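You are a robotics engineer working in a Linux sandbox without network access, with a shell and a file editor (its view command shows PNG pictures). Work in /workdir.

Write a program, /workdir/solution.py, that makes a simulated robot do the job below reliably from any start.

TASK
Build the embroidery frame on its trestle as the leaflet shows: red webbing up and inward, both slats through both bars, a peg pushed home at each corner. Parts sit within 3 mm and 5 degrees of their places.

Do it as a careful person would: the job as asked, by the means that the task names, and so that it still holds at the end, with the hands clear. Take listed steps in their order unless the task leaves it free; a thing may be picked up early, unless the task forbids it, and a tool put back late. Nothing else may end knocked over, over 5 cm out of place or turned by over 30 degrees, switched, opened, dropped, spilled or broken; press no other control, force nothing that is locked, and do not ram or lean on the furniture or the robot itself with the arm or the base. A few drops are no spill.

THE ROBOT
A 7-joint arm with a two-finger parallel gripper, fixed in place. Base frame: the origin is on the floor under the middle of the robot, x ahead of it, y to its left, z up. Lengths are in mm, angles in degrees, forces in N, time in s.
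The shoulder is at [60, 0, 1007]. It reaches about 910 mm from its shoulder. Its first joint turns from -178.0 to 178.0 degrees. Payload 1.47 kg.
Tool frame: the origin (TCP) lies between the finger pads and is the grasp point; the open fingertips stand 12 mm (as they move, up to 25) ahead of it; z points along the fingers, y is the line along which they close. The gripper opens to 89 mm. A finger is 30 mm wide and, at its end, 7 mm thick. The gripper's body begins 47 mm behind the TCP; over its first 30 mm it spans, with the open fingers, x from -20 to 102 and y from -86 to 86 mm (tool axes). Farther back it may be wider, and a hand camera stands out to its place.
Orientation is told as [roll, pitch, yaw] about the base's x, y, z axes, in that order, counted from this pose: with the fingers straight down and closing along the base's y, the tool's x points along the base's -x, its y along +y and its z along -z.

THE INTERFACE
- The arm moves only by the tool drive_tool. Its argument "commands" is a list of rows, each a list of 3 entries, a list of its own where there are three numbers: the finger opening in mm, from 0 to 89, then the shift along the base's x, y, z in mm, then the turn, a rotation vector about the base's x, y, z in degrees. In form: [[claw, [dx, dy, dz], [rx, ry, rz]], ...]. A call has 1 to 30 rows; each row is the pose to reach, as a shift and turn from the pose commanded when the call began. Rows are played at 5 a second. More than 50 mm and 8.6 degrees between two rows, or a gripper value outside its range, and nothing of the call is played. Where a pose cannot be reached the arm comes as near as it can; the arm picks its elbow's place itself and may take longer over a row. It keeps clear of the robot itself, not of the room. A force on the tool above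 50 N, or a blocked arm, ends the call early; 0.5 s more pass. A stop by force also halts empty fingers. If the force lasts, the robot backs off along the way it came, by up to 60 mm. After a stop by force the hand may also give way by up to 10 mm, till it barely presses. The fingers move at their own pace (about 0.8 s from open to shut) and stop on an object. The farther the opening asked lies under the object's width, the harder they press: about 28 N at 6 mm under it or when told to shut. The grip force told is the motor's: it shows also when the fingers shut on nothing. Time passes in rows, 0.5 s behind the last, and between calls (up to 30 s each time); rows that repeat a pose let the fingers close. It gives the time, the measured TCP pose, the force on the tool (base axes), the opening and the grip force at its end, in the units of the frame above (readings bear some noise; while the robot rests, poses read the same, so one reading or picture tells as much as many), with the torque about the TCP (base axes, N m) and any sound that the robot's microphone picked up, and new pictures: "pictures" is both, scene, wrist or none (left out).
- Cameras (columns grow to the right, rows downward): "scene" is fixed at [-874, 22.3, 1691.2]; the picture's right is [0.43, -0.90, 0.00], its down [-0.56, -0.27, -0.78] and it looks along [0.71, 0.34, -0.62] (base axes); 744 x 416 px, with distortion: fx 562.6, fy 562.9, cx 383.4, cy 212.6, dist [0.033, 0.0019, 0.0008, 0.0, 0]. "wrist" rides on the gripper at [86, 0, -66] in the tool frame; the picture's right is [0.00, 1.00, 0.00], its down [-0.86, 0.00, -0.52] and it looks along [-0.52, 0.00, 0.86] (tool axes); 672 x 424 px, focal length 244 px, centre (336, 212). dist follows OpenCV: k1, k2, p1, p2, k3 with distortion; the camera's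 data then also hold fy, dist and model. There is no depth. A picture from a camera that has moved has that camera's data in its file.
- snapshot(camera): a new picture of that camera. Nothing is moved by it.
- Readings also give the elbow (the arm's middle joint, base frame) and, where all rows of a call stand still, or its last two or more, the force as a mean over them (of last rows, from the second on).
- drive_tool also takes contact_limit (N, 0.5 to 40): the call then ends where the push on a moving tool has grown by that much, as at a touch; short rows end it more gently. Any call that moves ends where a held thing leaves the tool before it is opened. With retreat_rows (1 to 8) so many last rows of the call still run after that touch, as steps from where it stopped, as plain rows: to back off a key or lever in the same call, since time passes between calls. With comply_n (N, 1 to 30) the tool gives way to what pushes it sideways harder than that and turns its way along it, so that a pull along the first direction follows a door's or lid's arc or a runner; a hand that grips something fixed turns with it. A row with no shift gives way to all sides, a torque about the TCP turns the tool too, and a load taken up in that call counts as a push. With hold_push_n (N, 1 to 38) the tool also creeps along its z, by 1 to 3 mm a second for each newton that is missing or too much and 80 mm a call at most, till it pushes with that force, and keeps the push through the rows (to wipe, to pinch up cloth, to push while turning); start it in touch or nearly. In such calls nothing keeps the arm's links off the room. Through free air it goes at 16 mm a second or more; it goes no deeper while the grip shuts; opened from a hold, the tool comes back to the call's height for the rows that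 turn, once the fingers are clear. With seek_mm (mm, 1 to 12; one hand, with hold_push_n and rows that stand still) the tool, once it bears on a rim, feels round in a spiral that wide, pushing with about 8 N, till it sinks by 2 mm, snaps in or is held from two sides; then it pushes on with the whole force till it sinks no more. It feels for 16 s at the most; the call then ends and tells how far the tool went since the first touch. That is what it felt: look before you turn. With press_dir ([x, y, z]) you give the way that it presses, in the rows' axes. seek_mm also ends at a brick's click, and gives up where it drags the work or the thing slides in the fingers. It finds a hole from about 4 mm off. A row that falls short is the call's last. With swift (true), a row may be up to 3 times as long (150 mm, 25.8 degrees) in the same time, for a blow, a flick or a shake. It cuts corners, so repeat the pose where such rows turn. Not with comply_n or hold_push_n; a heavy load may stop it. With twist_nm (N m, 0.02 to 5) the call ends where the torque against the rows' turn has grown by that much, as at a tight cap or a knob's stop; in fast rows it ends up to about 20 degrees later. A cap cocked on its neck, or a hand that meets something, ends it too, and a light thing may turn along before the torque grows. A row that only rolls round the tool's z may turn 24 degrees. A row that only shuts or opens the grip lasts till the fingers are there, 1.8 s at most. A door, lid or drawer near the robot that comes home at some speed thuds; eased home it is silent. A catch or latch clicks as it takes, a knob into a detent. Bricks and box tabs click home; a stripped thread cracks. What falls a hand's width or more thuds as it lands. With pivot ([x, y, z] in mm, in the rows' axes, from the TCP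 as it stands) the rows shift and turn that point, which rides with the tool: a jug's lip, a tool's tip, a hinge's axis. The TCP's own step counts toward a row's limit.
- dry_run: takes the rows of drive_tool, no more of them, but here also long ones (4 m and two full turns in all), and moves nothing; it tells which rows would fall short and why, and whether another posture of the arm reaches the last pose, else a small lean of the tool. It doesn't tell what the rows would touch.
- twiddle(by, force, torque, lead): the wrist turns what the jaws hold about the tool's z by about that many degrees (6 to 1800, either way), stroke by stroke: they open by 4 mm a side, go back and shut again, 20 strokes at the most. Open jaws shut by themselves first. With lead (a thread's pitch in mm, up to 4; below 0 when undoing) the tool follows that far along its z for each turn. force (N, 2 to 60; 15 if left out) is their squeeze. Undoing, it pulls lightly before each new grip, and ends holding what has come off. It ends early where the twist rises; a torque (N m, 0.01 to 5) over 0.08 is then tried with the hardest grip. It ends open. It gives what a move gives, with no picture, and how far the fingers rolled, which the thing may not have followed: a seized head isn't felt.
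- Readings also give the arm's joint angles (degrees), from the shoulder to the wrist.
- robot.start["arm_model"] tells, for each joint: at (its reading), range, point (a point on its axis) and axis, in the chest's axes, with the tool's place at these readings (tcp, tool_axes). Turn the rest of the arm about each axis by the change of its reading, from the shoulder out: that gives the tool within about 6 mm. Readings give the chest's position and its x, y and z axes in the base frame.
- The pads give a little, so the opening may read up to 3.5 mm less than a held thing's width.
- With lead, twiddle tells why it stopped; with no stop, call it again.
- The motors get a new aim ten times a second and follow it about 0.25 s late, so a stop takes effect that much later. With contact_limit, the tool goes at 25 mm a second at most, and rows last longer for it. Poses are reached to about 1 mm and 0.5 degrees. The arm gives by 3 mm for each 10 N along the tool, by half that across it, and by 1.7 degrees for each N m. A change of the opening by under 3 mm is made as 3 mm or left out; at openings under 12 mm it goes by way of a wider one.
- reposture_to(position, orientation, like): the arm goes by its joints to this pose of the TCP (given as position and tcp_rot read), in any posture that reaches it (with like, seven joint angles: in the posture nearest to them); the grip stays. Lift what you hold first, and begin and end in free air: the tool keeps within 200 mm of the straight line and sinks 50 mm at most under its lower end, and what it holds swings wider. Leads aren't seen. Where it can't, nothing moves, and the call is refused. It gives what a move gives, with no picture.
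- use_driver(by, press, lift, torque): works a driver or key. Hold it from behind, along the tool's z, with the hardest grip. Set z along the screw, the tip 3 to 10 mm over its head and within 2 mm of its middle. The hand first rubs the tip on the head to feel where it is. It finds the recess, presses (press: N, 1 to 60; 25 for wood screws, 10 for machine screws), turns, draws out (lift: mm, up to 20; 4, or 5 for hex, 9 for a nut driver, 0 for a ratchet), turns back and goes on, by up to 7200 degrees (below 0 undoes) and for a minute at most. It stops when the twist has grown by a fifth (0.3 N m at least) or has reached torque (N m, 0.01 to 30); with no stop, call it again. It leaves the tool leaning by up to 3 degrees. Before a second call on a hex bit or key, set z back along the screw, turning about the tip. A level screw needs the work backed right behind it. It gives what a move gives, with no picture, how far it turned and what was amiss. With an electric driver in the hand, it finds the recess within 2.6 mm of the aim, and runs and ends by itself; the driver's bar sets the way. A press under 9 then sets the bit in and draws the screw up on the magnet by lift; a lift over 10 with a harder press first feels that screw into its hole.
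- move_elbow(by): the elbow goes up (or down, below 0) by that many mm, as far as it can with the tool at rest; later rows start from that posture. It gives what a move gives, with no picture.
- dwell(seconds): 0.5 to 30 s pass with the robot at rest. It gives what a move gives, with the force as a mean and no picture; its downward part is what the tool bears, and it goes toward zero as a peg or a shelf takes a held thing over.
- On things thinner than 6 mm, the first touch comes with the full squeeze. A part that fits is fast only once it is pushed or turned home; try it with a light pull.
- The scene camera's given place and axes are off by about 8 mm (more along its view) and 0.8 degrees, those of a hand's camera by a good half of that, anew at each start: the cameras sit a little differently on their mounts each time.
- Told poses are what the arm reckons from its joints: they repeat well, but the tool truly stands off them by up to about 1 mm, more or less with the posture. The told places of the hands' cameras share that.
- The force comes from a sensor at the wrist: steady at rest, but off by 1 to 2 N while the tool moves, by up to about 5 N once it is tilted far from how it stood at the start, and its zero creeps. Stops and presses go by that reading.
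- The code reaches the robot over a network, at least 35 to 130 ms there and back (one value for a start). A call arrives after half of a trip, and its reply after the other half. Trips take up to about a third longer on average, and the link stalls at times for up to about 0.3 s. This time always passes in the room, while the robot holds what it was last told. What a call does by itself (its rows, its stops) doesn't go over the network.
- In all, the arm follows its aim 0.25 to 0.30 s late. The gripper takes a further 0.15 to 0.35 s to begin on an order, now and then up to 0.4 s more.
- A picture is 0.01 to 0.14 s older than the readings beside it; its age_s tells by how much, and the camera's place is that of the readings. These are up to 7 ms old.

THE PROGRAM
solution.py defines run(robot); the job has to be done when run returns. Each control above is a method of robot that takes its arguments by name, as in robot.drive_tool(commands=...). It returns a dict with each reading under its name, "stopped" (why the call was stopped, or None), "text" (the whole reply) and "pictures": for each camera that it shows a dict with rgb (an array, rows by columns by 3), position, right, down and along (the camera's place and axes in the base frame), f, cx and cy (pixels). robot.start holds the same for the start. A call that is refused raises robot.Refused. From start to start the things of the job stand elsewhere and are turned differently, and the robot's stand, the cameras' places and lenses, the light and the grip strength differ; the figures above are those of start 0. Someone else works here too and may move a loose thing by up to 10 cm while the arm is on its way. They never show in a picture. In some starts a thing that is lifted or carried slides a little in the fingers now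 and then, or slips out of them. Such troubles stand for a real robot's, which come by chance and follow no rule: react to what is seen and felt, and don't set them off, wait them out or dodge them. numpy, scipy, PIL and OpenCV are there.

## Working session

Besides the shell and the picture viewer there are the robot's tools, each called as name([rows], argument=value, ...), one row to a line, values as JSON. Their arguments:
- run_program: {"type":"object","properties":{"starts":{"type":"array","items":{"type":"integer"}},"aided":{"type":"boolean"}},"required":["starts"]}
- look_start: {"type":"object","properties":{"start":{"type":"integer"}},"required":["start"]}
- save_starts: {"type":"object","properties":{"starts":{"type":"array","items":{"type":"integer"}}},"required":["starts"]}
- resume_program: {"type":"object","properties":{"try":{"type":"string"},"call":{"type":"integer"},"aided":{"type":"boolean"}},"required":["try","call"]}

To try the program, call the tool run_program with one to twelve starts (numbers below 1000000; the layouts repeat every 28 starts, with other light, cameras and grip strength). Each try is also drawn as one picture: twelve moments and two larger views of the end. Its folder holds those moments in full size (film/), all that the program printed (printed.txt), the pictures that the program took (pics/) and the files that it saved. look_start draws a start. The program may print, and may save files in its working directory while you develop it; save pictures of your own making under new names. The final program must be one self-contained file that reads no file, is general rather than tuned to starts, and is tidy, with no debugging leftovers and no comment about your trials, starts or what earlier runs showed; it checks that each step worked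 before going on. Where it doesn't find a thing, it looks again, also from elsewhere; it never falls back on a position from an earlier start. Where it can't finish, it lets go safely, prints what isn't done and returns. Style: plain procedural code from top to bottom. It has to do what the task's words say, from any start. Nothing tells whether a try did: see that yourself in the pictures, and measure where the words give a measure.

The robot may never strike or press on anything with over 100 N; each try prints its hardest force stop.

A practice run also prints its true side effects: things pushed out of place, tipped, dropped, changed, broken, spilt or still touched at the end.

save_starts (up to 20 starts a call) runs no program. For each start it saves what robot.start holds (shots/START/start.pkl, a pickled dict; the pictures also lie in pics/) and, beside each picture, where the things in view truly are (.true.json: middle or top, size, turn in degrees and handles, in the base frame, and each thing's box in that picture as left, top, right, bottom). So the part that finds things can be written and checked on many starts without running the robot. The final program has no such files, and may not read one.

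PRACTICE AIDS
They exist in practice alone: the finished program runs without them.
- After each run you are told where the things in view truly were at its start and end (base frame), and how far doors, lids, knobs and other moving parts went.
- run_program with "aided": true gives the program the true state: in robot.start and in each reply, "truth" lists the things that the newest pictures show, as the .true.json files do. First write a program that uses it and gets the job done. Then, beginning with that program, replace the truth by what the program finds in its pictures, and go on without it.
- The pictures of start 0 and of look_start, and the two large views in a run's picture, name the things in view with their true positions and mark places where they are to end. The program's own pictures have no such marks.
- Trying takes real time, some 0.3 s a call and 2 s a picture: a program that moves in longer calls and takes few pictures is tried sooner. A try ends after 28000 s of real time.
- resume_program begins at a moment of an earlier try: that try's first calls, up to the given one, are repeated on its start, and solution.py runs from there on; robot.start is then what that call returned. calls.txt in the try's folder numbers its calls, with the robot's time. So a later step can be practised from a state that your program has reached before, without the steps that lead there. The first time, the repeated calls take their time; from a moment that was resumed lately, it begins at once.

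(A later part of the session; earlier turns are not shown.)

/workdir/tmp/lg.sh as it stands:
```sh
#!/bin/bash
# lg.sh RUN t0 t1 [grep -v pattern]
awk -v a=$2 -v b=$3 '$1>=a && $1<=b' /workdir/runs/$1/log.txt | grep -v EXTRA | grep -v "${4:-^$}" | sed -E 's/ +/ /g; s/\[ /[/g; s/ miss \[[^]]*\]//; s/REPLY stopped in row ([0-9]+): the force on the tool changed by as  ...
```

```bash
cd /workdir && W=175 tmp/lg.sh 019_start28 150 178 "fit trestle\|claw"; echo; W=175 tmp/lg.sh 019_start32 50 175 "fit trestle\|claw\|reposture\|fit other\| move \|find_pegs" | awk '!/fit bar/ || NR%1==0' | head -70
```

```text
 151 move True [-200.53 -20.23 122.57] [-0.2 0. 0.4] F [0.3 -0.3 -0.9] [94 29 27 99 -16 56 60]
 153 reposture [-300.11 -99.83 129.75] [85 36 54 100 -33 61 -30] like off 0.0
 153 PROVOKED DROP ['slat', 1, 2] [-290.27 -99.79 112.86 -0.1 -0.11 0.2 ]
 156 MISHAP the slat has slipped out of the fingers
 158 move True [-299.41 -99.63 150.25] [0.6 0.2 0.3] F [0.1 -0.3 -0.5] [85 34 55 99 -31 63 -31]
 160 easiest 1.00 of 58
 163 reposture [-19.27 -53.92 177.99] [95 -4 9 137 -44 30 80] like off 12.0
 164 look 27 tool [-19.77 -54.11 178.29 32.25 18.59 -116.64] gap 88.7
 164 fit bar [27] share 0.85 [-109.3 0.65 47.44 -0.1 0.03 -0.03] moved [0.03 0.49 -0.28 -0.1 0.03 0.02]
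 164 out_of_place left bar 0.5459833677536885
 164 fit bar [27] share 0.85 [110.54 0.6 47.9 -0.83 0.12 179.98] moved [0.13 -0.62 0.18 0.07 0.53 0.03]
 164 out_of_place right bar 0.6491028632298139
 164 CHECK doubted []
 165 easiest 0.52 of 53
 167 reposture [30.02 -129.17 378.7 ] [102 -37 -5 137 -9 50 11] like off 3.0
 168 look 28 tool [29.92 -129.27 378.4 24.24 24.2 -87.67] gap 88.7
 168 find_parts ('block',) [[381, 0, 15, 0, 0, 0]]
 168 find_pegs () [[324, -46, 8, 86, -33, -33], [349, -99, 8, 90, 5, 5], [377, 125, 8, 74, -61, -61], [422, -107, 8, 33, -108, -108]]
 168 find_parts ('slat',) [[-263, -5, 15, 0, 0, 67]]
 168 easiest 3.24 of 34
 170 reposture [-201.5 -34.34 480.47] [117 -17 2 124 42 13 -19] like off 2.0
 170 NO JOINT WAY [-304.46 -248.18 208.1 -122.57 -98.3 -34. ]
 170 GO_STRAIGHT False
 173 REPLY stopped in row 6: the arm was blocked (arm near the robot's body); the commanded pose is now the measured one | clock: 173.1 position: [-178.6, 459.5, 1125.1] tcp_r
 173 MISHAP the arm was stopped: stopped in row 6: the arm was blocked (arm near the robot's body); the commanded pose is now the measured one
 175 move True [-162.15 -97.67 406.37] [0.1 -0.61 -0.18] F [0. -1.2 0.3] [142 -33 -24 148 8 -1 4]
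 176 move True [-162.15 -97.17 406.67] [0. 0.5 0.3] F [0. -0.9 0.2] [142 -33 -24 148 8 -1 4]
 176 easiest 1.00 of 58

 50 PROVOKED DROP ['bar', 1, 1, [0, 0, 110, 0, 0, 80]] [284.57 0.38 116.02 0.27 0.91 0.02]
 54 MISHAP the bar has slipped out of the fingers
 58 CHECK doubted []
 59 easiest 0.00 of 60
 62 look 10 tool [29.33 -129.74 378.22 24.09 24.46 -87.36] gap 88.7
 62 find_parts ('block',) [[390, -2, 15, 0, 0, 4]]
 62 find_parts ('bar',) [[198, 43, 14, 0, 0, -11]]
 62 find_parts ('slat',) [[-286, -21, 16, 0, 0, 107], [-224, -3, 15, 0, 0, 107]]
 62 easiest 0.07 of 60
 66 look 11 tool [26.31 136.11 208.39 22.49 25.09 -82.16] gap 88.7
 66 easiest 0.98 of 60
 69 look 12 tool [-35.11 -77.28 208.1 28.93 21.42 -103.93] gap 88.7
 69 fit bar [11, 12] share 0.89 [6.97 61.8 29.72 -48.86 62.03 65.12] moved [0.22 0.22 0.05 0.01 -0.17 -0.05]
 69 find_fallen bar [[7, 62, 30, -49, 62, 65]]
 69 easiest 1.00 of 240
 74 look 13 tool [4.75 55.15 140.89 -2.61 -23.21 165.06] gap 46.0
 74 fit bar [13] share 0.86 [6.49 61.44 32.97 -49.01 59.99 64.47] moved [-3.24 0.39 0.46 -0.35 -1.27 -1.54]
 77 look 14 tool [4.9 54.01 92.89 -4.88 -25. 164.89] gap 46.0
 77 fit bar [14] share 0.87 [7.03 61.75 30.18 -48.19 60.75 65.27] moved [2.79 -0.38 -0.43 0.34 -0.05 1.19]
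 82 PICKED bar 2
 83 easiest 17.08 of 4
 95 easiest 0.00 of 60
 99 look 15 tool [29.33 -130.02 378.12 24.46 23.97 -87.7 ] gap 88.7
 99 find_parts ('block',) [[391, -2, 15, 0, 0, 4]]
 99 find_parts ('bar',) [[198, 43, 14, 0, 0, -11]]
 99 find_parts ('slat',) [[-224, -3, 15, 0, 0, 107], [-285, -22, 16, 0, 0, 107]]
 99 easiest 0.90 of 60
 103 look 16 tool [355.51 -19.66 208.59 39.74 11.32 -143.83] gap 88.7
 103 easiest 1.04 of 60
 105 look 17 tool [145.07 -30.51 208.44 34.47 16.79 -124.25] gap 88.7
 105 fit bar [16, 17] share 0.91 [281.1 0.26 18.06 -0.08 74.22 -0.08] moved [-0.19 0.05 -0.03 -0.01 0.75 -0. ]
 105 find_fallen bar [[281, 0, 18, 0, 74, 0]]
 105 easiest 0.06 of 240
 110 look 18 tool [202.95 42.02 125.54 -0.08 -0.09 -101.41] gap 54.0
 110 fit bar [18] share 0.96 [197.35 42.93 15.21 0.34 0.41 -11.21] moved [-0.76 0.08 1.23 0.34 0.44 -0.05]
 114 look 19 tool [201.69 41.59 75.14 -0.03 0.39 -100.91] gap 54.0
 114 fit bar [19] share 0.86 [197.2 42.67 14.95 0.3 0.9 -11.19] moved [-0.09 -0.29 -0.26 -0.09 0.49 0.02]
 118 PICKED bar 3
 122 look 20 tool [-105.5 -0.2 149.57 -0.23 0.38 -90.21] gap 36.9
 122 fit bar [20] share 0.94 [-110.58 -0.01 121.89 -0.44 0.11 -0.11] moved [-0.39 -0.07 -0.73 -0.44 -0.12 -0.13]
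 125 look 21 tool [-105.14 -0.42 97.17 0.24 0.22 -90.21] gap 36.9
 125 fit bar [21] share 0.94 [-110.16 -0.16 69.23 -0.12 -0.13 -0.17] moved [-0.15 -0.03 -0.22 0.12 0.17 -0.05]
 132 easiest 0.85 of 60
 135 look 22 tool [-60.9 -54.16 158.59 32.3 18.48 -116.62] gap 54.0
 135 fit bar [22] share 0.95 [-110.03 0.93 47.57 -0.05 0.01 0.01] moved [-0.08 0.58 -0.3 -0.05 0.02 -0.03]
 135 out_of_place left bar 0.6017531305227806
 136 easiest 0.00 of 60
 139 look 23 tool [29.54 -129.39 377.92 24.17 24.38 -87.39] gap 88.7
 139 find_parts ('block',) [[390, -2, 15, 0, 0, 4]]
 139 find_parts ('bar',) []
 139 find_parts ('slat',) [[-286, -22, 16, 0, 0, 107], [-224, -3, 15, 0, 0, 107]]
 139 easiest 0.90 of 60
 143 look 24 tool [355.58 -20.15 207.89 39.8 11.01 -143.72] gap 88.7
 143 easiest 1.04 of 60
 146 look 25 tool [144.79 -31.21 207.94 34.36 17. -124.2 ] gap 88.7
 146 fit bar [24, 25] share 0.91 [281.08 0.23 17.77 -0.13 74.25 -0.16] moved [-0.26 0.1 -0.03 -0.02 0.84 -0.03]
 146 find_fallen bar [[281, 0, 18, 0, 74, 0]]
 146 easiest 12.02 of 60
 151 look 26 tool [274.01 0.5 129.47 12.09 -12.43 -89.47] gap 46.0
 151 fit bar [26] share 0.71 [280.98 0.07 21.01 1.07 72.96 0.87] moved [-3.14 -0.17 0.78 0.32 -1.28 1.44]
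 155 look 27 tool [273.31 -0.21 80.17 14.36 -12.37 -89.58] gap 46.0
 155 fit bar [27] share 0.80 [281.12 0.3 18.33 0.21 72.45 0.21] moved [2.61 0.17 -0.65 -0.29 -0.52 -0.97]
 159 PICKED bar 4
 161 easiest 0.54 of 26
 173 easiest 0.00 of 60
```

```bash
cd /workdir && grep "find_fallen" runs/019_start32/log.txt | cut -c1-100; W=175 tmp/lg.sh 019_start32 159 173; W=175 tmp/lg.sh 019_start32 196 212;  python3 tmp/show.py 019_start32 1 27 28 29 30 31 32
```

```text
   69   find_fallen bar [[7, 62, 30, -49, 62, 65]]
  105   find_fallen bar [[281, 0, 18, 0, 74, 0]]
  146   find_fallen bar [[281, 0, 18, 0, 74, 0]]
  184   find_fallen bar [[205, 0, 18, 0, 75, 0]]
  220   find_fallen bar [[204, 0, 18, 0, 74, -1]]
  257   find_fallen bar [[202, 0, 18, 0, 74, 0]]
  294   find_fallen bar [[203, 0, 18, 0, 74, -1]]
  332   find_fallen bar [[207, 0, 18, 0, 74, 0]]
  370   find_fallen bar [[202, 0, 18, 0, 74, 0]]
  406   find_fallen bar [[207, -1, 18, 0, 74, -1]]
  441   find_fallen bar [[204, 0, 18, 0, 74, 0]]
  478   find_fallen bar [[206, 0, 18, 0, 74, 0]]
  514   find_fallen bar [[206, -1, 18, 0, 74, 0]]
  551   find_fallen bar [[205, -1, 18, 0, 74, 0]]
 159 claw 0 29.3 F [-0.1 -0.2 -0.4]
 159 PICKED bar 4
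 161 move True [273.08 0.01 144.87] [-0.57 0. 0.6 ] F [-0.2 0. -2.2] [32 22 0 105 -22 51 0]
 161 easiest 0.54 of 26
 163 reposture [168.3 -0.82 109.74] [60 32 -5 104 -54 70 42] like off 1.0
 166 move True limit 4 [169.16 0.16 55.64] [0.48 0.34 0.5 ] F [-0.4 0.2 -2. ] [59 38 -5 102 -56 66 46]
 168 move True limit 3 [168.67 0.09 39.34] [-0.01 0.27 0.2 ] F [-0.1 0.1 -2.3] [59 40 -5 102 -56 65 48]
 170 claw 35.9 36.5 F [-0.2 0.2 -0.6]
 171 move True [143.49 -0.19 65.03] [-1.08 -0.29 -0.47] F [-0.2 0. -0.9] [61 38 -4 101 -54 69 46]
 172 move True [144.53 0.03 149.74] [1.06 0.21 -0.3 ] F [-0.3 0.2 -0.7] [61 29 -3 102 -52 75 39]
 173 claw 89 88.3 F [-0.2 -0.1 -0.6]
 173 easiest 0.00 of 60
 196 claw 0 28.3 F [0.2 0. -0.4]
 196 PICKED bar 5
 198 move True [198.13 -0.68 144.35] [-0. -0.57 -0.3 ] F [0.4 0.4 -1.9] [40 20 0 107 -21 54 8]
 198 easiest 0.55 of 26
 199 reposture [169.43 -0.4 110.04] [59 32 -4 103 -54 70 42] like off 0.0
 202 move True limit 4 [167.04 0.02 55.34] [-1.29 0.11 -0.03] F [-0.1 0.4 -1.9] [59 39 -4 102 -56 67 47]
 205 move True limit 3 [168.6 -0.13 39.44] [0.26 -0.03 0.07] F [0.1 -0.1 -1.9] [59 41 -4 102 -56 66 48]
 206 claw 34.9 34.4 F [0.2 0.1 -0.4]
 208 move True [144.2 0.24 65.44] [-0.17 0.08 -0.09] F [-0.2 -0.1 -0.4] [60 38 -3 101 -54 70 47]
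 209 move True [144.25 -0.39 149.74] [0.07 -0.64 -0.3 ] F [-0.4 -0.1 -0.4] [60 29 -2 101 -52 76 40]
 211 claw 89 88.7 F [-0.1 0.2 -0.3]
 211 easiest 0.00 of 60
```

View /workdir/tmp/a.png

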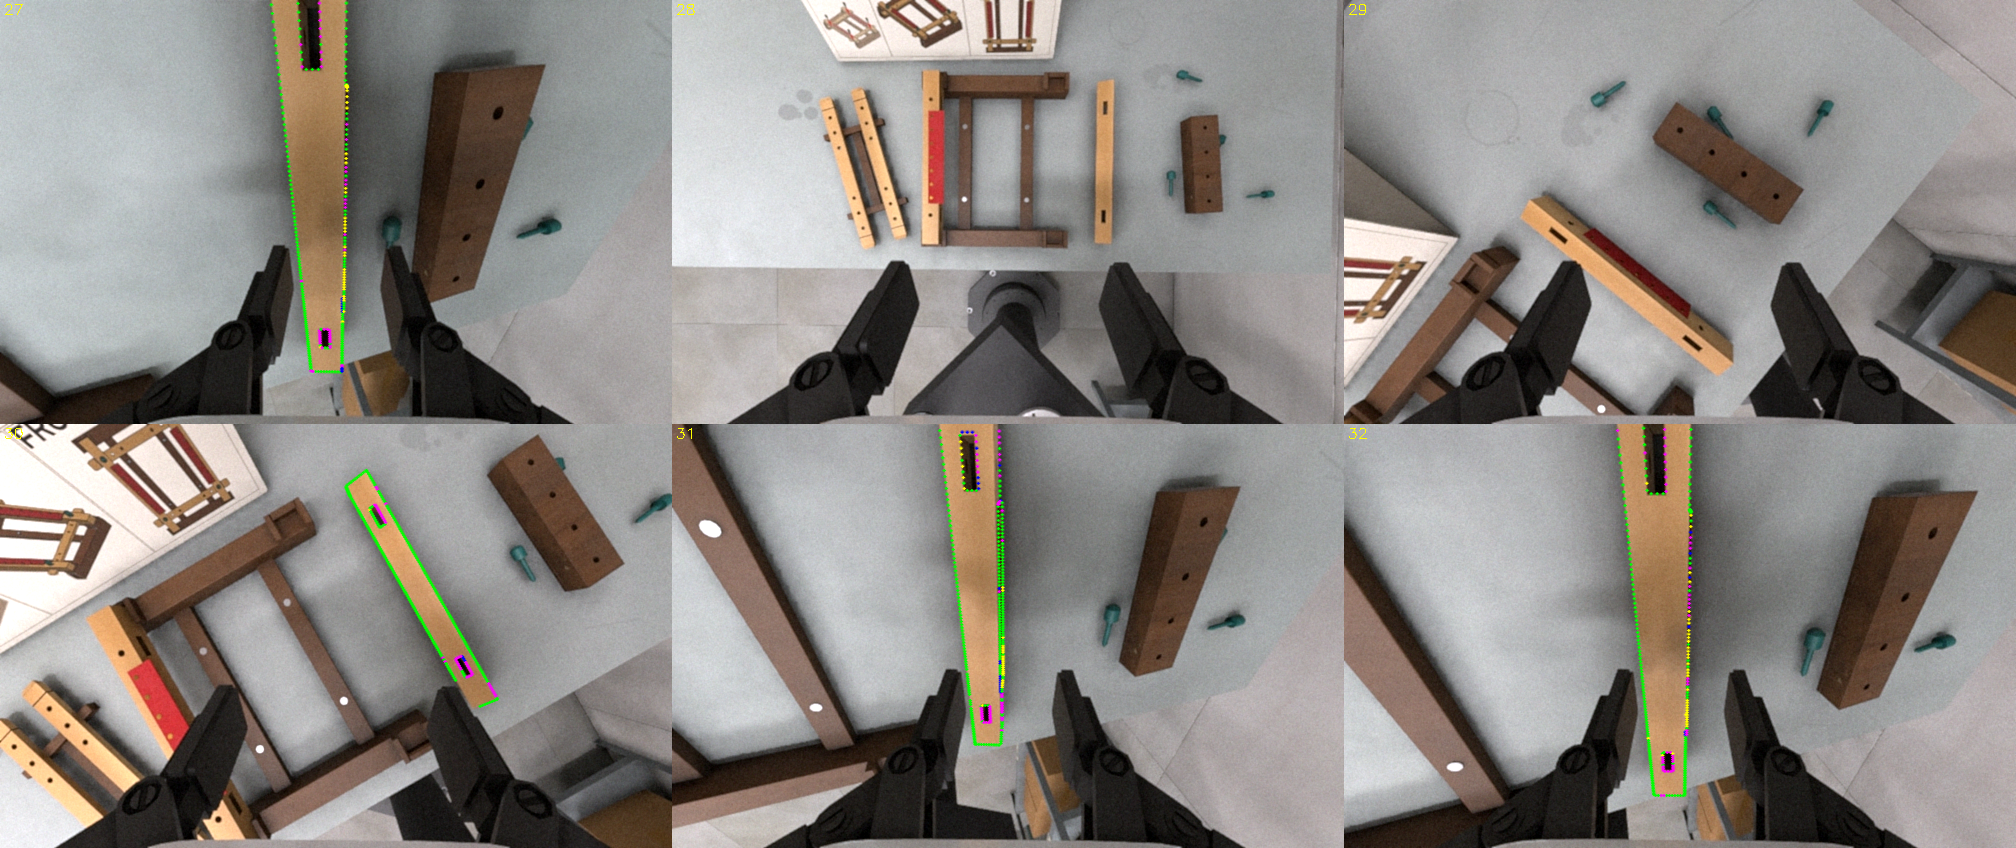

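```bash
cd /workdir && W=175 tmp/lg.sh 019_start34 672 735 "fit trestle\|claw\|out_of\|see_peg\|fit bar\|fit slat"; grep -n "look" runs/019_start34/log.txt | awk '$2>=672 && $2<=735 {printf "%s ", $4}'
```

```text
 672 move True [109.97 -99.84 147.93] [-0.01 0.16 0.63] F [-0.1 -0.3 0.3] [22 -2 0 133 0 49 142]
 673 look 94 tool [110.25 -99.99 147.83 -0.11 0.06 104.96] gap 0.0
 674 move True [109.91 -100.06 107.63] [-0.08 -0.05 -0.25] F [-0.4 -0.4 0.5] [22 3 0 136 0 42 142]
 678 TOUCH row 14
 678 move False limit 30 [110.26 -98.99 102.13] [0.26 1.01 23.83] F [-0.3 -0.6 2.2] [22 3 0 136 0 41 142]
 678 move True [109.61 -101.19 146.43] [-0.37 -1.19 -0.87] F [-0.1 -0.1 0.3] [21 -2 1 134 0 48 142]
 679 look 95 tool [109.75 -100.9 146.63 0.49 -0.11 104.96] gap 0.0
 680 move True [109.53 -101.4 196.83] [-0.21 -0.49 0.2 ] F [0.1 -0.5 0. ] [21 -6 1 129 0 57 142]
 682 easiest 0.05 of 60
 687 reposture [330.69 -99.72 277.89] [10 2 -17 114 33 49 -71] like off 18.0
 688 look 96 tool [330.41 -99.44 278.09 24.01 24.27 -87.61] gap 88.8
 688 find_parts ('block',) [[373, 60, 15, 0, 0, 177]]
 688 find_pegs () [[338, 120, 8, 90, -6, -6]]
 688 easiest 100.93 of 110
 689 easiest 1.17 of 60
 692 reposture [306.18 71.63 104.79] [20 35 -9 97 10 29 -7] like off 1.0
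 692 look 97 tool [306.4 71.13 104.89 21.28 11.62 -121.18] gap 88.8
 692 fit block [97] share 0.88 [372.65 59.41 14.7 0.1 0.14 176.49] moved [0.14 0.42 0.1 0.02 0. -0.06]
 692 find_pegs () [[338, 120, 8, 90, -6, -6]]
 692 fit peg [97] share 1.00 [338. 119.78 7.59 89.89 -5.81 -5.78] moved [0.01 -0. 0.01 0. 0.03 0. ]
 692 easiest 102.11 of 110
 696 reposture [340.88 140.9 111.5 ] [12 59 -1 48 7 62 -29] like off 2.0
 697 look 98 tool [340.53 141.11 111.9 10.34 8.79 -96.87] gap 12.7
 697 fit peg [98] share 1.00 [338.08 119.76 7.6 89.88 -5.69 -5.66] moved [0.08 0. 0.01 -0.02 0.16 0. ]
 700 move True limit 4 [340.97 141.4 60.8 ] [0.16 0.02 0.4 ] F [0. -0.4 0.5] [12 62 0 51 7 56 -30]
 701 look 99 tool [340.9 141.33 61.1 10.15 9.35 -96.9 ] gap 12.7
 701 fit peg [99] share 1.00 [337.68 119.65 7.6 89.79 -6.06 -6.04] moved [-0.38 0.01 0.15 -0.07 -0.48 0. ]
 702 TOUCH row 4
 702 move False limit 4 [341.25 141.11 56.5 ] [0.65 -0.16 29.12] F [-0.5 -1.1 -0.4] [12 63 0 51 7 55 -30]
 702 MISHAP the fingers met something above the peg
 705 move True [340.66 141.54 148.4 ] [-0.28 0. -1.7 ] F [-0.3 -1.1 0.1] [11 59 0 43 6 67 -28]
 707 easiest 0.91 of 59
 710 reposture [19.55 -53.89 178.3 ] [24 -11 5 145 46 32 -82] like off 3.0
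 711 look 100 tool [20.19 -53.39 178.5 16.27 27.93 -58.55] gap 88.8
 711 CHECK doubted []
 712 easiest 0.05 of 60
 714 reposture [332.1 -99.87 278.39] [5 2 -12 115 33 49 -71] like off 13.0
 714 look 101 tool [330.69 -99.16 278.69 24.42 24.16 -87.49] gap 88.8
 714 find_parts ('block',) [[376, 60, 15, 0, 0, 175]]
 714 find_pegs () [[338, 120, 8, 90, -6, -6]]
 714 easiest 52.09 of 110
 716 easiest 1.18 of 60
 718 reposture [306.26 71.42 105.29] [22 35 -11 97 11 29 -7] like off 1.0
 718 look 102 tool [306.61 71.06 105.49 21.42 11.65 -121.36] gap 88.8
 718 fit block [102] share 0.96 [375.77 59.41 14.71 0.06 0.09 174.72] moved [-0.02 0.37 0.02 0.02 0. -0.02]
 718 find_pegs () [[338, 120, 8, 90, -6, -6]]
 718 fit peg [102] share 0.98 [338.05 119.58 7.6 89.84 -5.88 -5.85] moved [-0. -0.01 0.03 -0.01 -0. -0. ]
 718 easiest 1.08 of 60
 720 reposture [239.29 75.36 106.27] [55 34 -37 111 1 16 41] like off 2.0
 721 look 103 tool [239.01 75.78 106.37 39.96 11.08 -144.62] gap 88.8
 721 fit other [102, 103] share 0.66 [337.75 119.81 7.45 19.13 1.99 -41.88] moved [-0.38 -0.07 -0.14 1.7 8.68 -0.37]
 721 triangulated [338.05 119.58 7.6 89.84 -5.88 -5.85] [337.75 119.81 7.45 19.13 1.99 -41.88]
 721 easiest 37.72 of 72
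 725 reposture [329.7 122.1 109. ] [21 59 0 50 -30 68 92] like off 0.0
 726 look 104 tool [329.63 122.17 109. -40.04 5.35 160.57] gap 21.6
 726 fit other [104] share 0.61 [338.64 119.13 7.25 18.93 2.05 -41.87] moved [1.14 0.06 -0.05 -0.21 -0.01 0. ]
 729 move True limit 4 [330.63 121.18 56.7 ] [0.4 -0.25 0.02] F [-0.1 -0.6 0.8] [21 63 -1 52 -30 63 94]
 730 look 105 tool [330.42 121.25 56.9 -40.04 5.35 160.57] gap 21.6
 730 fit other [105] share 0.50 [339.46 119.32 7.35 18.95 2.11 -41.86] moved [0.48 0.7 -0.03 0.01 0.06 0. ]
 732 TOUCH row 6
 732 move False limit 4 [330.21 121.47 45.6 ] [-0.86 -0.14 21.81] F [-0.1 -0.7 1.8] [21 64 -2 52 -30 62 94]
 732 MISHAP the fingers met something above the peg
 734 move True [316.2 125.15 80.4 ] [-0.35 0.02 0.34] F [-0.1 -0.6 0.7] [22 60 -1 54 -30 65 94]
 735 move True [316.32 125.43 150.1 ] [0.14 0.28 -0. ] F [-0.3 -0.4 1.5] [23 57 -1 48 -28 73 90]
94 95 96 97 98 99 100 101 102 103 104 105 
```

```bash
cd /workdir && python3 tmp/show.py 019_start34 1.5 97 99 102 103; grep "find_pegs\|find_parts ('block" runs/019_start34/log.txt | cut -c1-180 | head -24
```

```text
   36   find_parts ('block',) [[373, 59, 15, 0, 0, -3]]
   36   find_pegs () [[461, 96, 8, 53, -90, -90], [427, -115, 8, 85, 34, 34], [339, -107, 8, 39, -104, -104]]
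   77   find_parts ('block',) [[373, 59, 15, 0, 0, 177]]
   77   find_pegs () [[461, 96, 8, 53, -90, -90], [308, 134, 8, 19, -117, -117], [427, -116, 8, 85, 34, 34], [338, -107, 8, 38, -104, -104]]
  129   find_parts ('block',) [[373, 59, 15, 0, 0, 177]]
  129   find_pegs () [[461, 96, 8, 53, -90, -90], [427, -115, 8, 85, 34, 34], [338, -107, 8, 39, -103, -103], [308, 134, 8, 19, -117, -117]]
  162   find_parts ('block',) [[372, 59, 15, 0, 0, 177]]
  162   find_pegs () [[461, 96, 8, 53, -90, -90], [427, -115, 8, 85, 34, 34], [308, 134, 8, 18, -118, -118], [338, -107, 8, 39, -104, -104]]
  211   find_parts ('block',) [[373, 59, 15, 0, 0, 177]]
  211   find_pegs () [[461, 96, 8, 53, -90, -90], [427, -116, 8, 85, 34, 34], [339, -108, 8, 39, -103, -104], [308, 133, 8, 19, -117, -117]]
  282   find_parts ('block',) [[373, 59, 15, 0, 0, 177]]
  282   find_pegs () [[461, 96, 8, 53, -90, -90], [308, 133, 8, 19, -118, -118], [427, -116, 8, 85, 34, 34], [339, -107, 8, 39, -103, -103]]
  315   find_parts ('block',) [[373, 59, 15, 0, 0, 177]]
  315   find_pegs () [[461, 96, 8, 53, -90, -90], [308, 133, 8, 19, -118, -117], [338, -107, 8, 39, -104, -104], [427, -116, 8, 85, 34, 34]]
  386   find_parts ('block',) [[373, 60, 15, 0, 0, 177]]
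  386   find_pegs () [[461, 97, 8, 53, -90, -90], [427, -115, 8, 85, 33, 33], [308, 134, 8, 19, -117, -117], [338, -107, 8, 39, -103, -103]]
  391   find_pegs () [[338, -106, 8, 38, -104, -104], [427, -115, 8, 85, 34, 34], [322, 105, 8, 90, -1, -1]]
  451   find_parts ('block',) [[373, 60, 14, 0, 0, 177]]
  451   find_pegs () [[460, 97, 8, 53, -90, -90], [338, -107, 8, 39, -103, -103], [308, 134, 8, 19, -117, -117]]
  455   find_pegs () [[338, -107, 8, 39, -104, -104], [462, 91, 8, 55, -88, -88]]
  488   find_parts ('block',) [[373, 60, 15, 0, 0, 176]]
  488   find_pegs () [[461, 97, 8, 53, -90, -90], [338, 120, 8, 90, -6, -6], [306, 134, 8, 19, -117, -117]]
  494   find_pegs () [[338, 120, 8, 90, -6, -6], [307, 134, 8, 18, -118, -118], [466, 94, 8, 53, -90, -90]]
  532   find_pegs () [[339, 120, 8, 90, -6, -6], [277, -1, 8, 29, -111, -110]]
```

View /workdir/tmp/a.png

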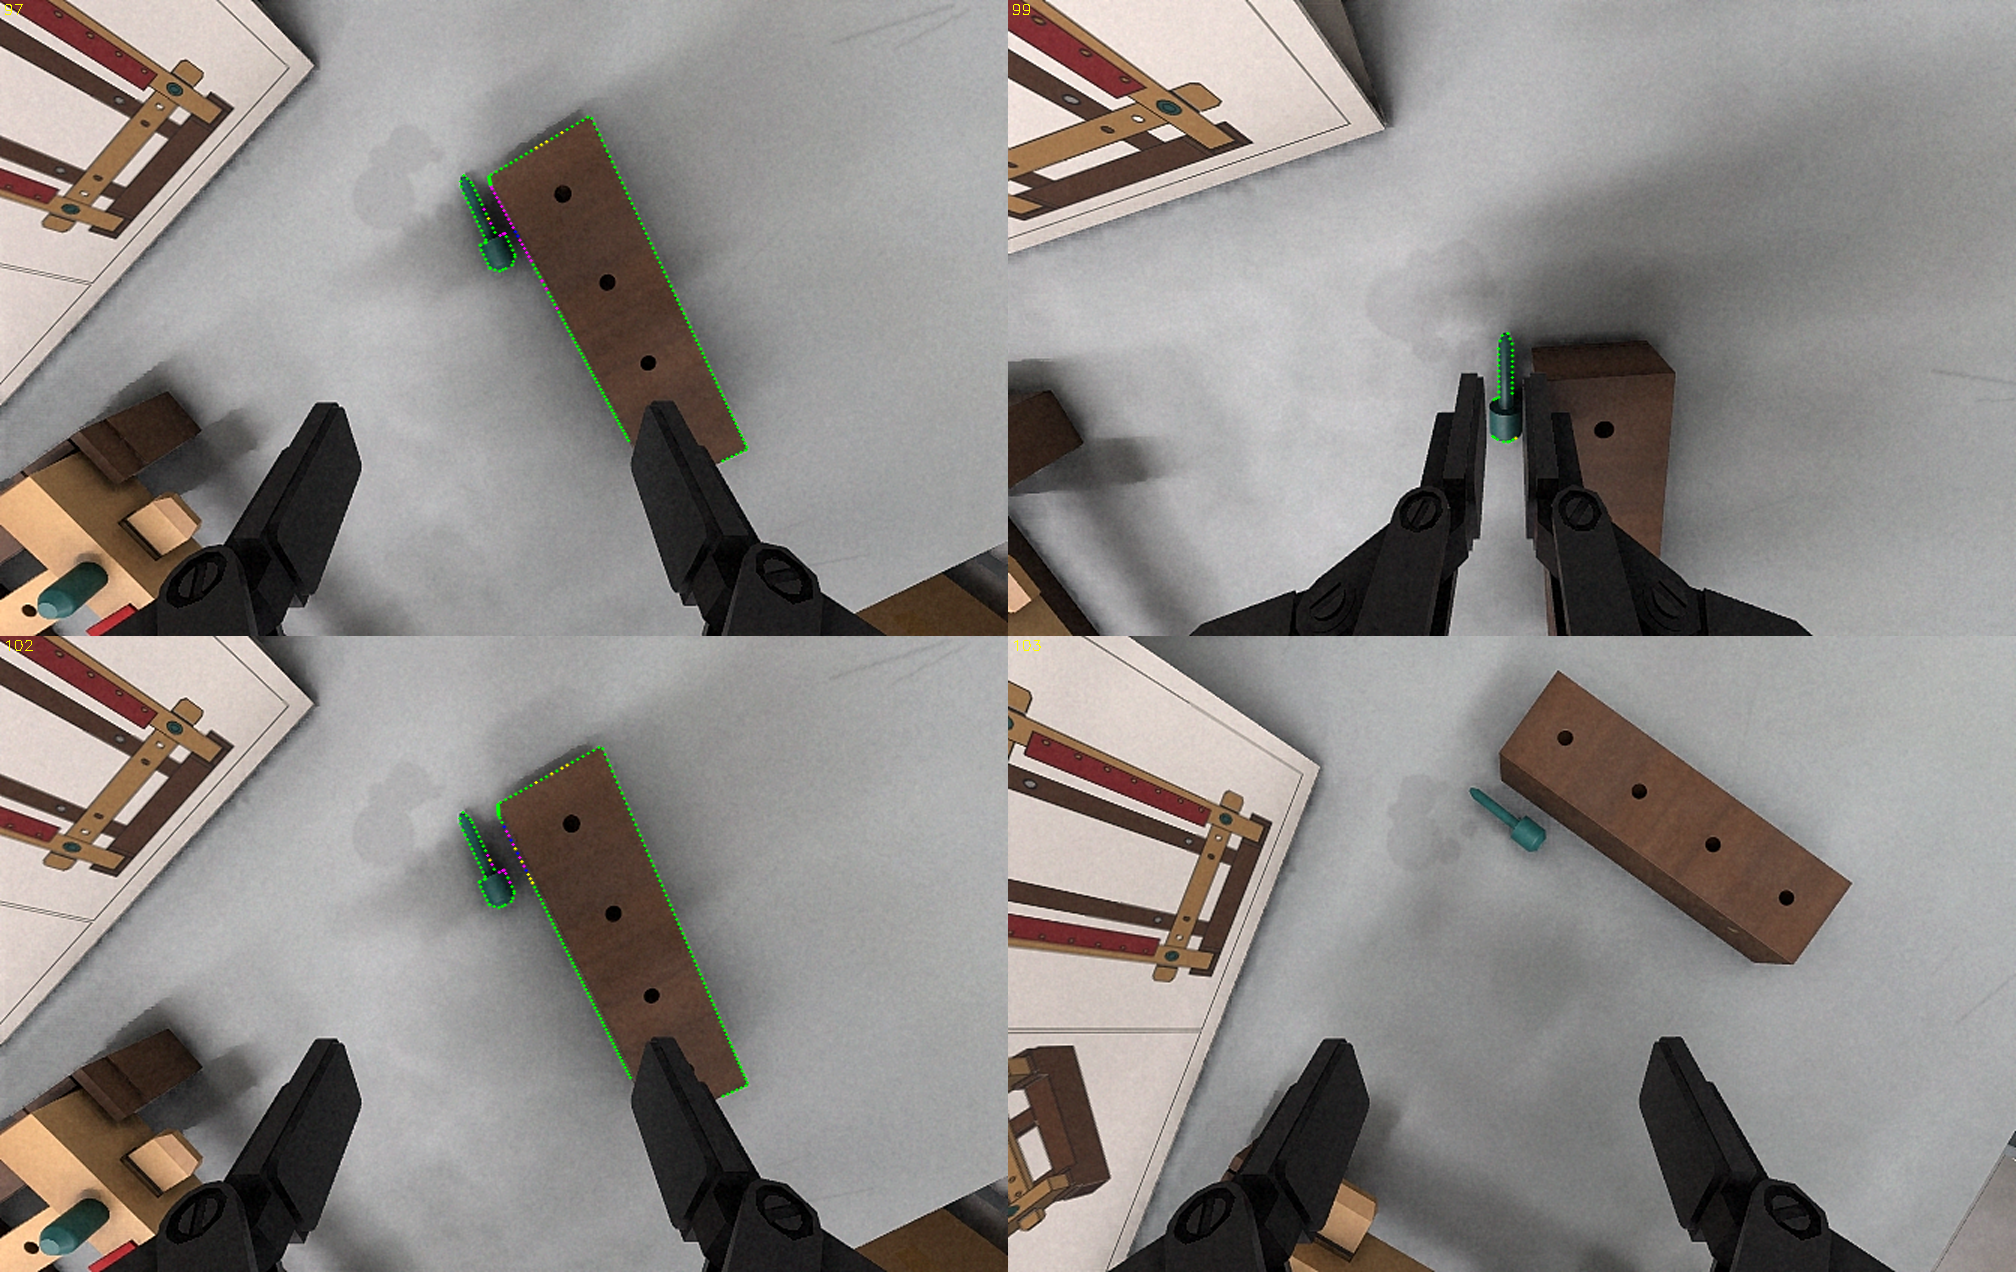

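```bash
cd /workdir && for f in runs/01[2-9]*/log.txt; do grep -B4 "MISHAP.*slipped" $f | grep -q . && { echo "== $f"; grep -B3 "MISHAP.*slipped" $f | sed -E 's/ +/ /g; s/ miss .* F / F /' | cut -c1-130; }; done | grep -v "^--" | head -90; W=150 tmp/lg.sh 015_start15 64 100 "fit trestle\|claw\|reposture\| move \|easiest\|find_pegs\|block"
```

```text
== runs/013_start3/log.txt
 47 claw 0 36.8 F [-0.4 -0.6 0.4]
 49 REPLY stopped in row 4: the held thing left the tool; the commanded pose is now the measured one | clock: 48.8 position: [285.
 49 EXTRA {"joints allow a turn about the tool's z of": [210.0, -170.0], 'stopped in row 4': 'the held thing left the tool; the co
 49 MISHAP the part has slipped out of the fingers
== runs/013_start4/log.txt
 342 easiest 1.57 of 47
 344 REPLY the held thing left the tool; the commanded pose is now the measured one | clock: 344.4 position: [489.0, 442.8, 908.3]
 344 EXTRA {'heard': 'thud, thud'}
 344 MISHAP the part has slipped out of the fingers
== runs/014_start12/log.txt
 44 move True limit 4 [290.04 1.15 41.52] F [-0.2 -0.1 0.1] [ 67 43 2 86 -2 50 -20]
 46 claw 0 36.7 F [-0.1 -0.3 0. ]
 47 REPLY stopped in row 4: the held thing left the tool; the commanded pose is now the measured one | clock: 47.1 position: [289.
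 47 MISHAP the part has slipped out of the fingers
== runs/014_start3/log.txt
 78 move True limit 4 [285.53 10.25 41.12] F [-0.2 -0.2 -0.1] [ 87 48 -24 82 22 55 147]
 79 claw 0 36.8 F [-0.2 -0.3 0.1]
 80 REPLY stopped in row 4: the held thing left the tool; the commanded pose is now the measured one | clock: 80.5 position: [285.
 80 MISHAP the part has slipped out of the fingers
== runs/014_start8/log.txt
 274 move True limit 4 [ 466.26 -108.99 28.5 ] F [0. 0.3 1.7] [ -8 30 4 112 25 41 68]
 275 claw 0 14.9 F [0.1 0.4 0.7]
 276 REPLY stopped in row 4: the held thing left the tool; the commanded pose is now the measured one | clock: 276.4 position: [59
 276 MISHAP the part has slipped out of the fingers
== runs/015_start15/log.txt
 60 fit trestle [12] share 0.95 [ 0.3 0.33 0.46 -0. -0. 0.06] moved [ 0.3 0.33 0.46 -0. -0. 0.06]
 62 move True limit None [-106.77 0.52 91.45] F [-0.1 0. -1.2] [ 64 29 1 101 -1 49 21]
 64 REPLY stopped in row 8: the force on the tool changed by as much as was asked; the commanded pose now lies on the row's line, 
 64 MISHAP the bar has slipped out of the fingers
== runs/019_start28/log.txt
 46 move True limit None [185.88 -7.02 141.33] F [ 0.1 -0.1 -1.5] [ 75 19 1 107 1 54 -18]
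 48 reposture [-105.51 -0.73 149.78] [101 21 7 103 -3 56 19] like off 3.0
 48 PROVOKED DROP ['bar', 1, 2] [-110.06 0.1 122.84 0.17 0.08 0.14]
 51 MISHAP the bar has slipped out of the fingers
 151 move True limit None [-200.53 -20.23 122.57] F [ 0.3 -0.3 -0.9] [ 94 29 27 99 -16 56 60]
 153 reposture [-300.11 -99.83 129.75] [ 85 36 54 100 -33 61 -30] like off 0.0
 153 PROVOKED DROP ['slat', 1, 2] [-290.27 -99.79 112.86 -0.1 -0.11 0.2 ]
 156 MISHAP the slat has slipped out of the fingers
== runs/019_start30/log.txt
 90 claw 0 36.8 F [-0.3 0.1 0.1]
 90 PICKED bar 2
 91 REPLY stopped in row 4: the held thing left the tool; the commanded pose is now the measured one | clock: 91.0 position: [520.
 91 MISHAP the bar has slipped out of the fingers
 299 PROVOKED DROP ['peg', 1, 1, [110, 20, 90, 90, 0, 0]] [ 427.3 -154.76 93.76 54.87 88.5 87.9 ]
 301 reposture [279.41 -2.19 145.13] [ 43 22 -21 105 19 50 87] like off 0.0
 303 reposture [109.95 18.05 111.11] [ 83 22 -40 121 31 27 156] like off 1.0
 306 MISHAP the peg has slipped out of the fingers
 461 claw 0 14.8 F [-0.6 0. 0.9]
 461 PICKED peg 5
 463 REPLY stopped in row 3: the held thing left the tool; the commanded pose is now the measured one | clock: 462.7 position: [55
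 463 MISHAP the peg has slipped out of the fingers
== runs/019_start32/log.txt
 50 move True limit None [289.56 -0.35 141.97] F [-0.3 -0.7 -1.3] [ 24 25 1 98 1 57 -21]
 50 PROVOKED DROP ['bar', 1, 1, [0, 0, 110, 0, 0, 80]] [284.57 0.38 116.02 0.27 0.91 0.02]
 52 reposture [ 1.06 3.95 135.6 ] [ 54 22 1 104 0 54 -70] like off 2.0
 54 MISHAP the bar has slipped out of the fingers
== runs/019_start34/log.txt
 298 PROVOKED DROP ['slat', 3, 1, [-250, 0, 60, 0, 0, 90]] [-209.94 -28.1 105.04 -0.04 0.11 67.01]
 299 reposture [-236.23 -2.93 129.73] [ 49 14 17 118 -8 45 -143] like off 2.0
 300 reposture [-250.29 -10.63 75.82] [ 43 23 25 116 -14 44 -149] like off 1.0
 303 MISHAP the slat has slipped out of the fingers
 473 reposture [220.43 53.73 229.87] [ 20 15 -2 103 3 44 17] like off 2.0
 475 REPLY the held thing left the tool; the commanded pose is now the measured one | clock: 474.6 position: [630.4, 240.6, 970.3]
 475 HEARD thud, thud
 475 MISHAP the peg has slipped out of the fingers
 64 TOUCH row 8
 64 MISHAP the bar has slipped out of the fingers
 68 CHECK doubted []
 72 look 13 tool [30.38 -129.45 378.63 24.41 24.3 -87.43] gap 88.9
 72 find_parts ('bar',) [[170, 69, 14, 0, 0, -15]]
 72 find_parts ('slat',) [[-237, 40, 15, 0, 0, 102], [-174, 53, 15, 0, 0, 102]]
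 76 look 14 tool [16.35 -22.13 209.01 13.42 28.76 -48.41] gap 88.9
 78 look 15 tool [-195.43 -11.53 208.61 8. 30.18 -29.25] gap 88.9
 78 fit other [14, 15] share 0.89 [-113.33 -0.18 51.16 -20.67 0.17 -178.56] moved [-8.33 9.27 36.21 -0.12 -13.23 0.25]
 78 fit bar [14, 15] share 0.43 [-112.65 0.93 49.94 0.25 -72.47 0.12] moved [-1.04 1.1 -0.95 -0.01 4.33 0.01]
 81 look 16 tool [39.4 -262.2 208.55 3.39 30.95 -12.21] gap 88.9
 84 look 17 tool [25.95 -64. 208.72 13.41 29.01 -48.63] gap 88.9
 84 fit other [16, 17] share 0.67 [9.45 -144.56 24.51 -13.02 12.99 89.28] moved [0.03 -9.76 9.49 0. 16.56 -0.03]
 84 fit other [16, 17] share 0.67 [9.44 -144.56 24.53 -13.03 12.99 89.28] moved [-2.91 -8.19 -15.5 0. 16.57 -0.03]
 84 fit other [16, 17] share 0.67 [9.43 -144.56 24.54 -13.03 12.99 89.28] moved [-5.85 -6.62 -40.49 -0. 16.57 -0.03]
 84 fit other [16, 17] share 0.64 [-15.01 -144.54 24.5 -13.06 12.98 89.27] moved [0.04 -7.54 9.49 -0.02 16.58 -0.04]
 84 fit other [16, 17] share 0.64 [-15. -144.54 24.51 -13.05 12.99 89.28] moved [-2.9 -4.79 -15.5 -0.01 16.58 -0.03]
 84 fit other [16, 17] share 0.64 [-14.98 -144.55 24.53 -13.06 13.01 89.28] moved [-5.84 -2.05 -40.49 -0.01 16.6 -0.03]
 84 fit other [16, 17] share 0.67 [9.53 -144.56 24.51 -13.01 13. 89.28] moved [0.03 12.4 9.48 0.02 16.56 -0.03]
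 84 fit other [16, 17] share 0.67 [9.53 -144.56 24.52 -13.03 13.01 89.28] moved [-2.91 12.76 -15.5 0.01 16.58 -0.03]
 84 fit other [16, 17] share 0.67 [9.51 -144.56 24.54 -13.04 13.02 89.28] moved [-5.86 13.13 -40.48 0.01 16.59 -0.02]
 84 fit bar [16, 17] share 0.17 [11.2 -143.55 21.68 122.79 122.79 -9.33] moved [1.78 1.75 2.43 0.05 7.91 -0.04]
 84 find_fallen bar []
 87 look 18 tool [330.74 -99.93 278.66 24.23 24.19 -87.63] gap 88.9
 87 find_parts ('bar',) []
 91 look 19 tool [34.15 -291.05 208.16 29.92 20.64 -108.24] gap 88.9
 95 look 20 tool [71.14 -66.2 208.64 15.07 28.56 -53.84] gap 88.9
 95 fit other [19, 20] share 0.61 [49.91 -144.9 23.35 -12.55 12.52 89.33] moved [0.26 -5.81 8.31 0.01 15.96 -0.03]
 95 fit other [19, 20] share 0.61 [49.97 -144.9 23.36 -12.54 12.52 89.33] moved [-5.61 13.78 -16.68 0.01 15.96 -0.03]
 95 fit other [19, 20] share 0.61 [50.15 -144.9 23.38 -12.56 12.54 89.34] moved [-11.47 33.25 -41.67 0.01 15.98 -0.02]
 95 fit other [19, 20] share 0.61 [5.31 -144.89 23.39 -12.64 12.62 89.32] moved [0.27 16.48 8.37 0.01 16.08 -0.03]
 95 fit other [19, 20] share 0.61 [6.43 -144.88 23.36 -12.55 12.56 89.34] moved [-5.58 36.54 -16.67 0.03 15.98 -0.02]
 95 fit other [19, 20] share 0.59 [50.43 -145.5 25.49 -20.92 20.87 88.18] moved [-12.07 13.74 -39.56 -0.01 26.64 -0.04]
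 95 fit other [19, 20] share 0.61 [49.97 -144.9 23.35 -12.54 12.53 89.33] moved [0.26 16.44 8.3 0.02 15.96 -0.03]
 95 fit other [19, 20] share 0.53 [80.01 -144.91 23.36 -12.57 12.57 89.34] moved [-5.62 4.51 -16.69 0.03 16. -0.02]
 95 fit other [19, 20] share 0.32 [90.63 -139.17 26.55 6.54 -5.91 89.63] moved [-5.75 12. -38.51 0.43 -7.94 -0.21]
 95 fit bar [19, 20] share 0.21 [50. -144.78 23.03 119.11 119.12 -16.07] moved [0.2 0.08 0.28 0.06 0.65 -0.05]
 99 look 21 tool [192.98 -37.18 208.49 18.74 27.04 -67.26] gap 88.9
```

```bash
cd /workdir && W=170 tmp/lg.sh 015_start15 44 66 "fit trestle\|easiest"; grep "find_fallen\|PICKED\|out_of_place.*bar" runs/015_start15/log.txt | head -14; python3 tmp/show.py 015_start15 1 10 11 12 -13 14 15
```

```text
 46 move True limit 4 [300.05 -9.45 41.74] [-0.17 0.37 0.38] F [-0.2 0. -0.1] [23 33 0 103 1 43 -22]
 48 claw 0 36.7 F [-0.4 -0.1 0. ]
 48 PICKED bar 1
 49 move True [299.93 -9.93 141.24] [-0.07 -0.35 -0.6 ] F [-0.1 0.1 -1.7] [23 24 1 100 1 56 -21]
 51 reposture [-106.51 0.1 150.45] [64 24 1 98 0 58 20] like off 2.0
 52 look 10 tool [-105.1 0.24 150.15 0.09 0.52 -90.22] gap 36.3
 52 fit bar [10] share 0.71 [-109.07 0.03 120.76 -0.01 0.78 -0.13] moved [0.67 -0.01 -2.24 -0.09 0.52 -0.18]
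 52 fit bar [10] share 0.70 [-109. 0.05 120.51 0.03 0.5 -0.12] moved [0.74 -0.02 1.51 -0.05 0.23 -0.18]
 52 fit bar [10] share 0.70 [-109.05 0.02 120.75 -0.08 0.67 -0.13] moved [0.7 0.72 -2.25 3.84 0.4 -0.17]
 52 fit bar [10] share 0.70 [-108.99 0.02 120.57 -0.09 0.44 -0.13] moved [0.75 0.43 1.55 3.83 0.17 -0.18]
 52 fit bar [10] share 0.71 [-109.07 0.06 120.72 0.1 0.76 -0.12] moved [0.66 -0.73 -2.23 -3.98 0.52 -0.19]
 52 fit bar [10] share 0.78 [-109.01 0.07 120.48 0.13 0.57 -0.12] moved [0.73 -0.48 1.52 -3.94 0.32 -0.18]
 52 fit bar [10] share 0.50 [-108.98 -1.98 120.43 -0.04 0.47 -0.12] moved [0.79 4.97 -2.53 -0.11 0.21 -0.17]
 52 fit bar [10] share 0.71 [-109.02 0.03 120.53 0.02 0.58 -0.12] moved [0.76 6.96 1.57 -0.06 0.32 -0.18]
 52 fit bar [10] share 0.55 [-108.82 -2.02 119.87 -0.49 0.05 -0.19] moved [0.96 5.72 -2.74 3.44 -0.22 -0.25]
 52 fit bar [10] share 0.55 [-108.76 -2.97 119.42 -0.47 -0.07 -0.2 ] moved [1.02 4.51 0.73 3.45 -0.34 -0.27]
 52 fit bar [10] share 0.51 [-109.08 -2.48 120.61 0.38 0.79 -0.08] moved [0.69 3.71 -2.61 -3.69 0.54 -0.15]
 52 fit bar [10] share 0.53 [-108.85 -3.54 119.69 0.24 -0.03 -0.12] moved [0.93 2.85 0.54 -3.83 -0.28 -0.16]
 52 fit bar [10] share 0.71 [-109.07 0.05 120.76 -0. 0.75 -0.13] moved [0.64 -7. -2.28 -0.07 0.49 -0.18]
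 52 fit bar [10] share 0.54 [-108.81 8.98 119.97 -0.46 0.08 -0.2 ] moved [0.91 1.91 0.92 -0.53 -0.18 -0.25]
 52 fit bar [10] share 0.70 [-109.06 0.03 120.77 -0.08 0.7 -0.13] moved [0.65 -6.25 -2.76 3.84 0.43 -0.17]
 52 fit bar [10] share 0.70 [-108.99 0.03 120.59 -0.08 0.45 -0.13] moved [0.72 -6.54 1.05 3.84 0.17 -0.18]
 52 fit bar [10] share 0.45 [-109.2 8.66 121.51 -0.01 1.19 -0.12] moved [0.51 0.91 -1.6 -4.09 0.94 -0.2 ]
 52 fit bar [10] share 0.47 [-108.98 9.89 120.24 0.36 0.53 -0.12] moved [0.74 2.32 1.03 -3.72 0.28 -0.18]
 53 move True [-107.27 -0.26 99.55] [-0.83 -0.47 0.11] F [-0.1 0. -1.1] [64 29 1 100 -2 52 22]
 54 move True [-106.42 0.45 98.75] [0.18 0.18 -0.71] F [-0.1 0. -1.4] [64 29 1 100 -2 52 21]
 55 look 11 tool [-106.42 0.45 99.15 0.72 -0.42 -90.22] gap 36.3
 55 fit bar [11] share 0.78 [-109.56 0.14 69.93 -0.07 -0.51 -0.15] moved [0.32 0.01 0.23 0.15 -0.29 -0.02]
 56 move True [-106.2 0.37 92.15] [0.06 0.06 0.69] F [0.1 0.1 -1.7] [64 29 1 101 -2 50 21]
 57 move True [-105.99 0.02 91.15] [0.38 -0.14 -0.32] F [0. -0.1 -1.3] [64 29 1 101 -2 50 21]
 59 TOUCH row 8
 59 move False limit 7 [-106.34 0.8 84.75] [-0.36 0.78 9.6 ] F [0. 0. -1.3] [64 30 1 101 -2 49 21]
 60 move True [-106.42 -0.12 96.65] [-0.07 -0.92 -0.1 ] F [0. 0.1 -1.3] [64 28 1 101 -2 50 21]
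 60 look 12 tool [-106.49 0.09 96.75 0.8 0.13 -89.72] gap 35.2
 60 fit bar [12] share 0.60 [-109.28 -0.37 67.68 -0.47 -0.17 0.03] moved [0.5 -0.34 0.13 -0.8 0.04 -0.32]
 60 fit bar [12] share 0.64 [-109.28 -0.39 67.56 -0.43 0.14 0.07] moved [0.48 -0.37 4.02 -0.76 0.35 -0.28]
 60 fit bar [12] share 0.61 [-109.21 -0.42 67.6 -0.53 -0.32 0.07] moved [0.57 0.34 0.03 3.14 -0.1 -0.26]
 60 fit bar [12] share 0.65 [-109.16 -0.45 67.45 -0.52 -0.32 0.11] moved [0.6 0.02 3.87 3.15 -0.11 -0.23]
 60 fit bar [12] share 0.66 [-109.64 -0.08 69.14 0.61 -0.4 0.38] moved [0.14 -0.64 1.65 -3.72 -0.18 0.02]
 60 fit bar [12] share 0.63 [-109.32 -0.35 67.6 -0.33 0.35 0.06] moved [0.44 -0.76 4.12 -4.66 0.56 -0.32]
 60 fit bar [12] share 0.54 [-109.26 -3.42 67.16 -0.07 0.09 0.07] moved [0.51 3.61 -0.33 -0.4 0.3 -0.28]
 60 fit bar [12] share 0.51 [-109.22 -5.03 66.69 0.14 -0.02 0.07] moved [0.52 1.98 3.21 -0.19 0.19 -0.28]
 60 fit bar [12] share 0.53 [-109.23 -4.94 66.96 0.02 -0.01 0.07] moved [0.53 2.85 -0.37 3.69 0.2 -0.26]
 60 fit bar [12] share 0.51 [-109.18 -5.02 66.7 0.06 -0.12 0.08] moved [0.55 2.49 3.35 3.73 0.09 -0.25]
 60 fit bar [12] share 0.50 [-109.31 -5.63 66.85 0.27 0.03 0.01] moved [0.44 0.63 -0.68 -4.06 0.23 -0.36]
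 60 fit bar [12] share 0.54 [-109.26 -5.05 66.74 0.21 0.09 0.05] moved [0.47 1.47 3.16 -4.12 0.29 -0.33]
 60 fit bar [12] share 0.48 [-109.31 9.84 67.11 -0.01 0.43 0.09] moved [0.52 2.88 -0.52 -0.34 0.64 -0.26]
 60 fit bar [12] share 0.49 [-109.27 8.8 66.78 0.12 0.22 0.08] moved [0.53 1.82 3.15 -0.21 0.43 -0.27]
 60 fit bar [12] share 0.61 [-109.29 -0.37 67.73 -0.5 -0.09 0.03] moved [0.48 -6.6 -0.36 3.17 0.12 -0.29]
 60 fit bar [12] share 0.49 [-109.25 9.16 66.83 -0.02 0.19 0.1 ] moved [0.56 2.66 3.35 3.65 0.41 -0.22]
 60 fit bar [12] share 0.49 [-109.33 9.62 67.05 0.1 0.38 0.06] moved [0.49 1.88 -0.71 -4.23 0.59 -0.32]
 60 fit bar [12] share 0.50 [-109.35 8.32 66.79 0.36 0.34 0.02] moved [0.45 0.83 3.11 -3.97 0.54 -0.37]
 62 move True [-106.77 0.52 91.45] [0.06 0.07 -0.07] F [-0.1 0. -1.2] [64 29 1 101 -1 49 21]
 64 TOUCH row 8
 64 MISHAP the bar has slipped out of the fingers
 65 claw 42.8 43.1 F [-0.1 0.2 0.1]
   48 PICKED bar 1
   84   find_fallen bar []
  103   find_fallen bar []
  114   find_fallen bar [[-114, 0, 53, 0, -60, 0]]
  127 PICKED bar 2
  165 PICKED bar 3
  190   out_of_place right bar 0.3158689252828424
  208 PICKED bar 4
  227   out_of_place left bar 0.5219422863886187
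  247 PICKED slat 1
  281 PICKED slat 2
  318 PICKED slat 3
  350 PICKED slat 4
  383 PICKED slat 5
```

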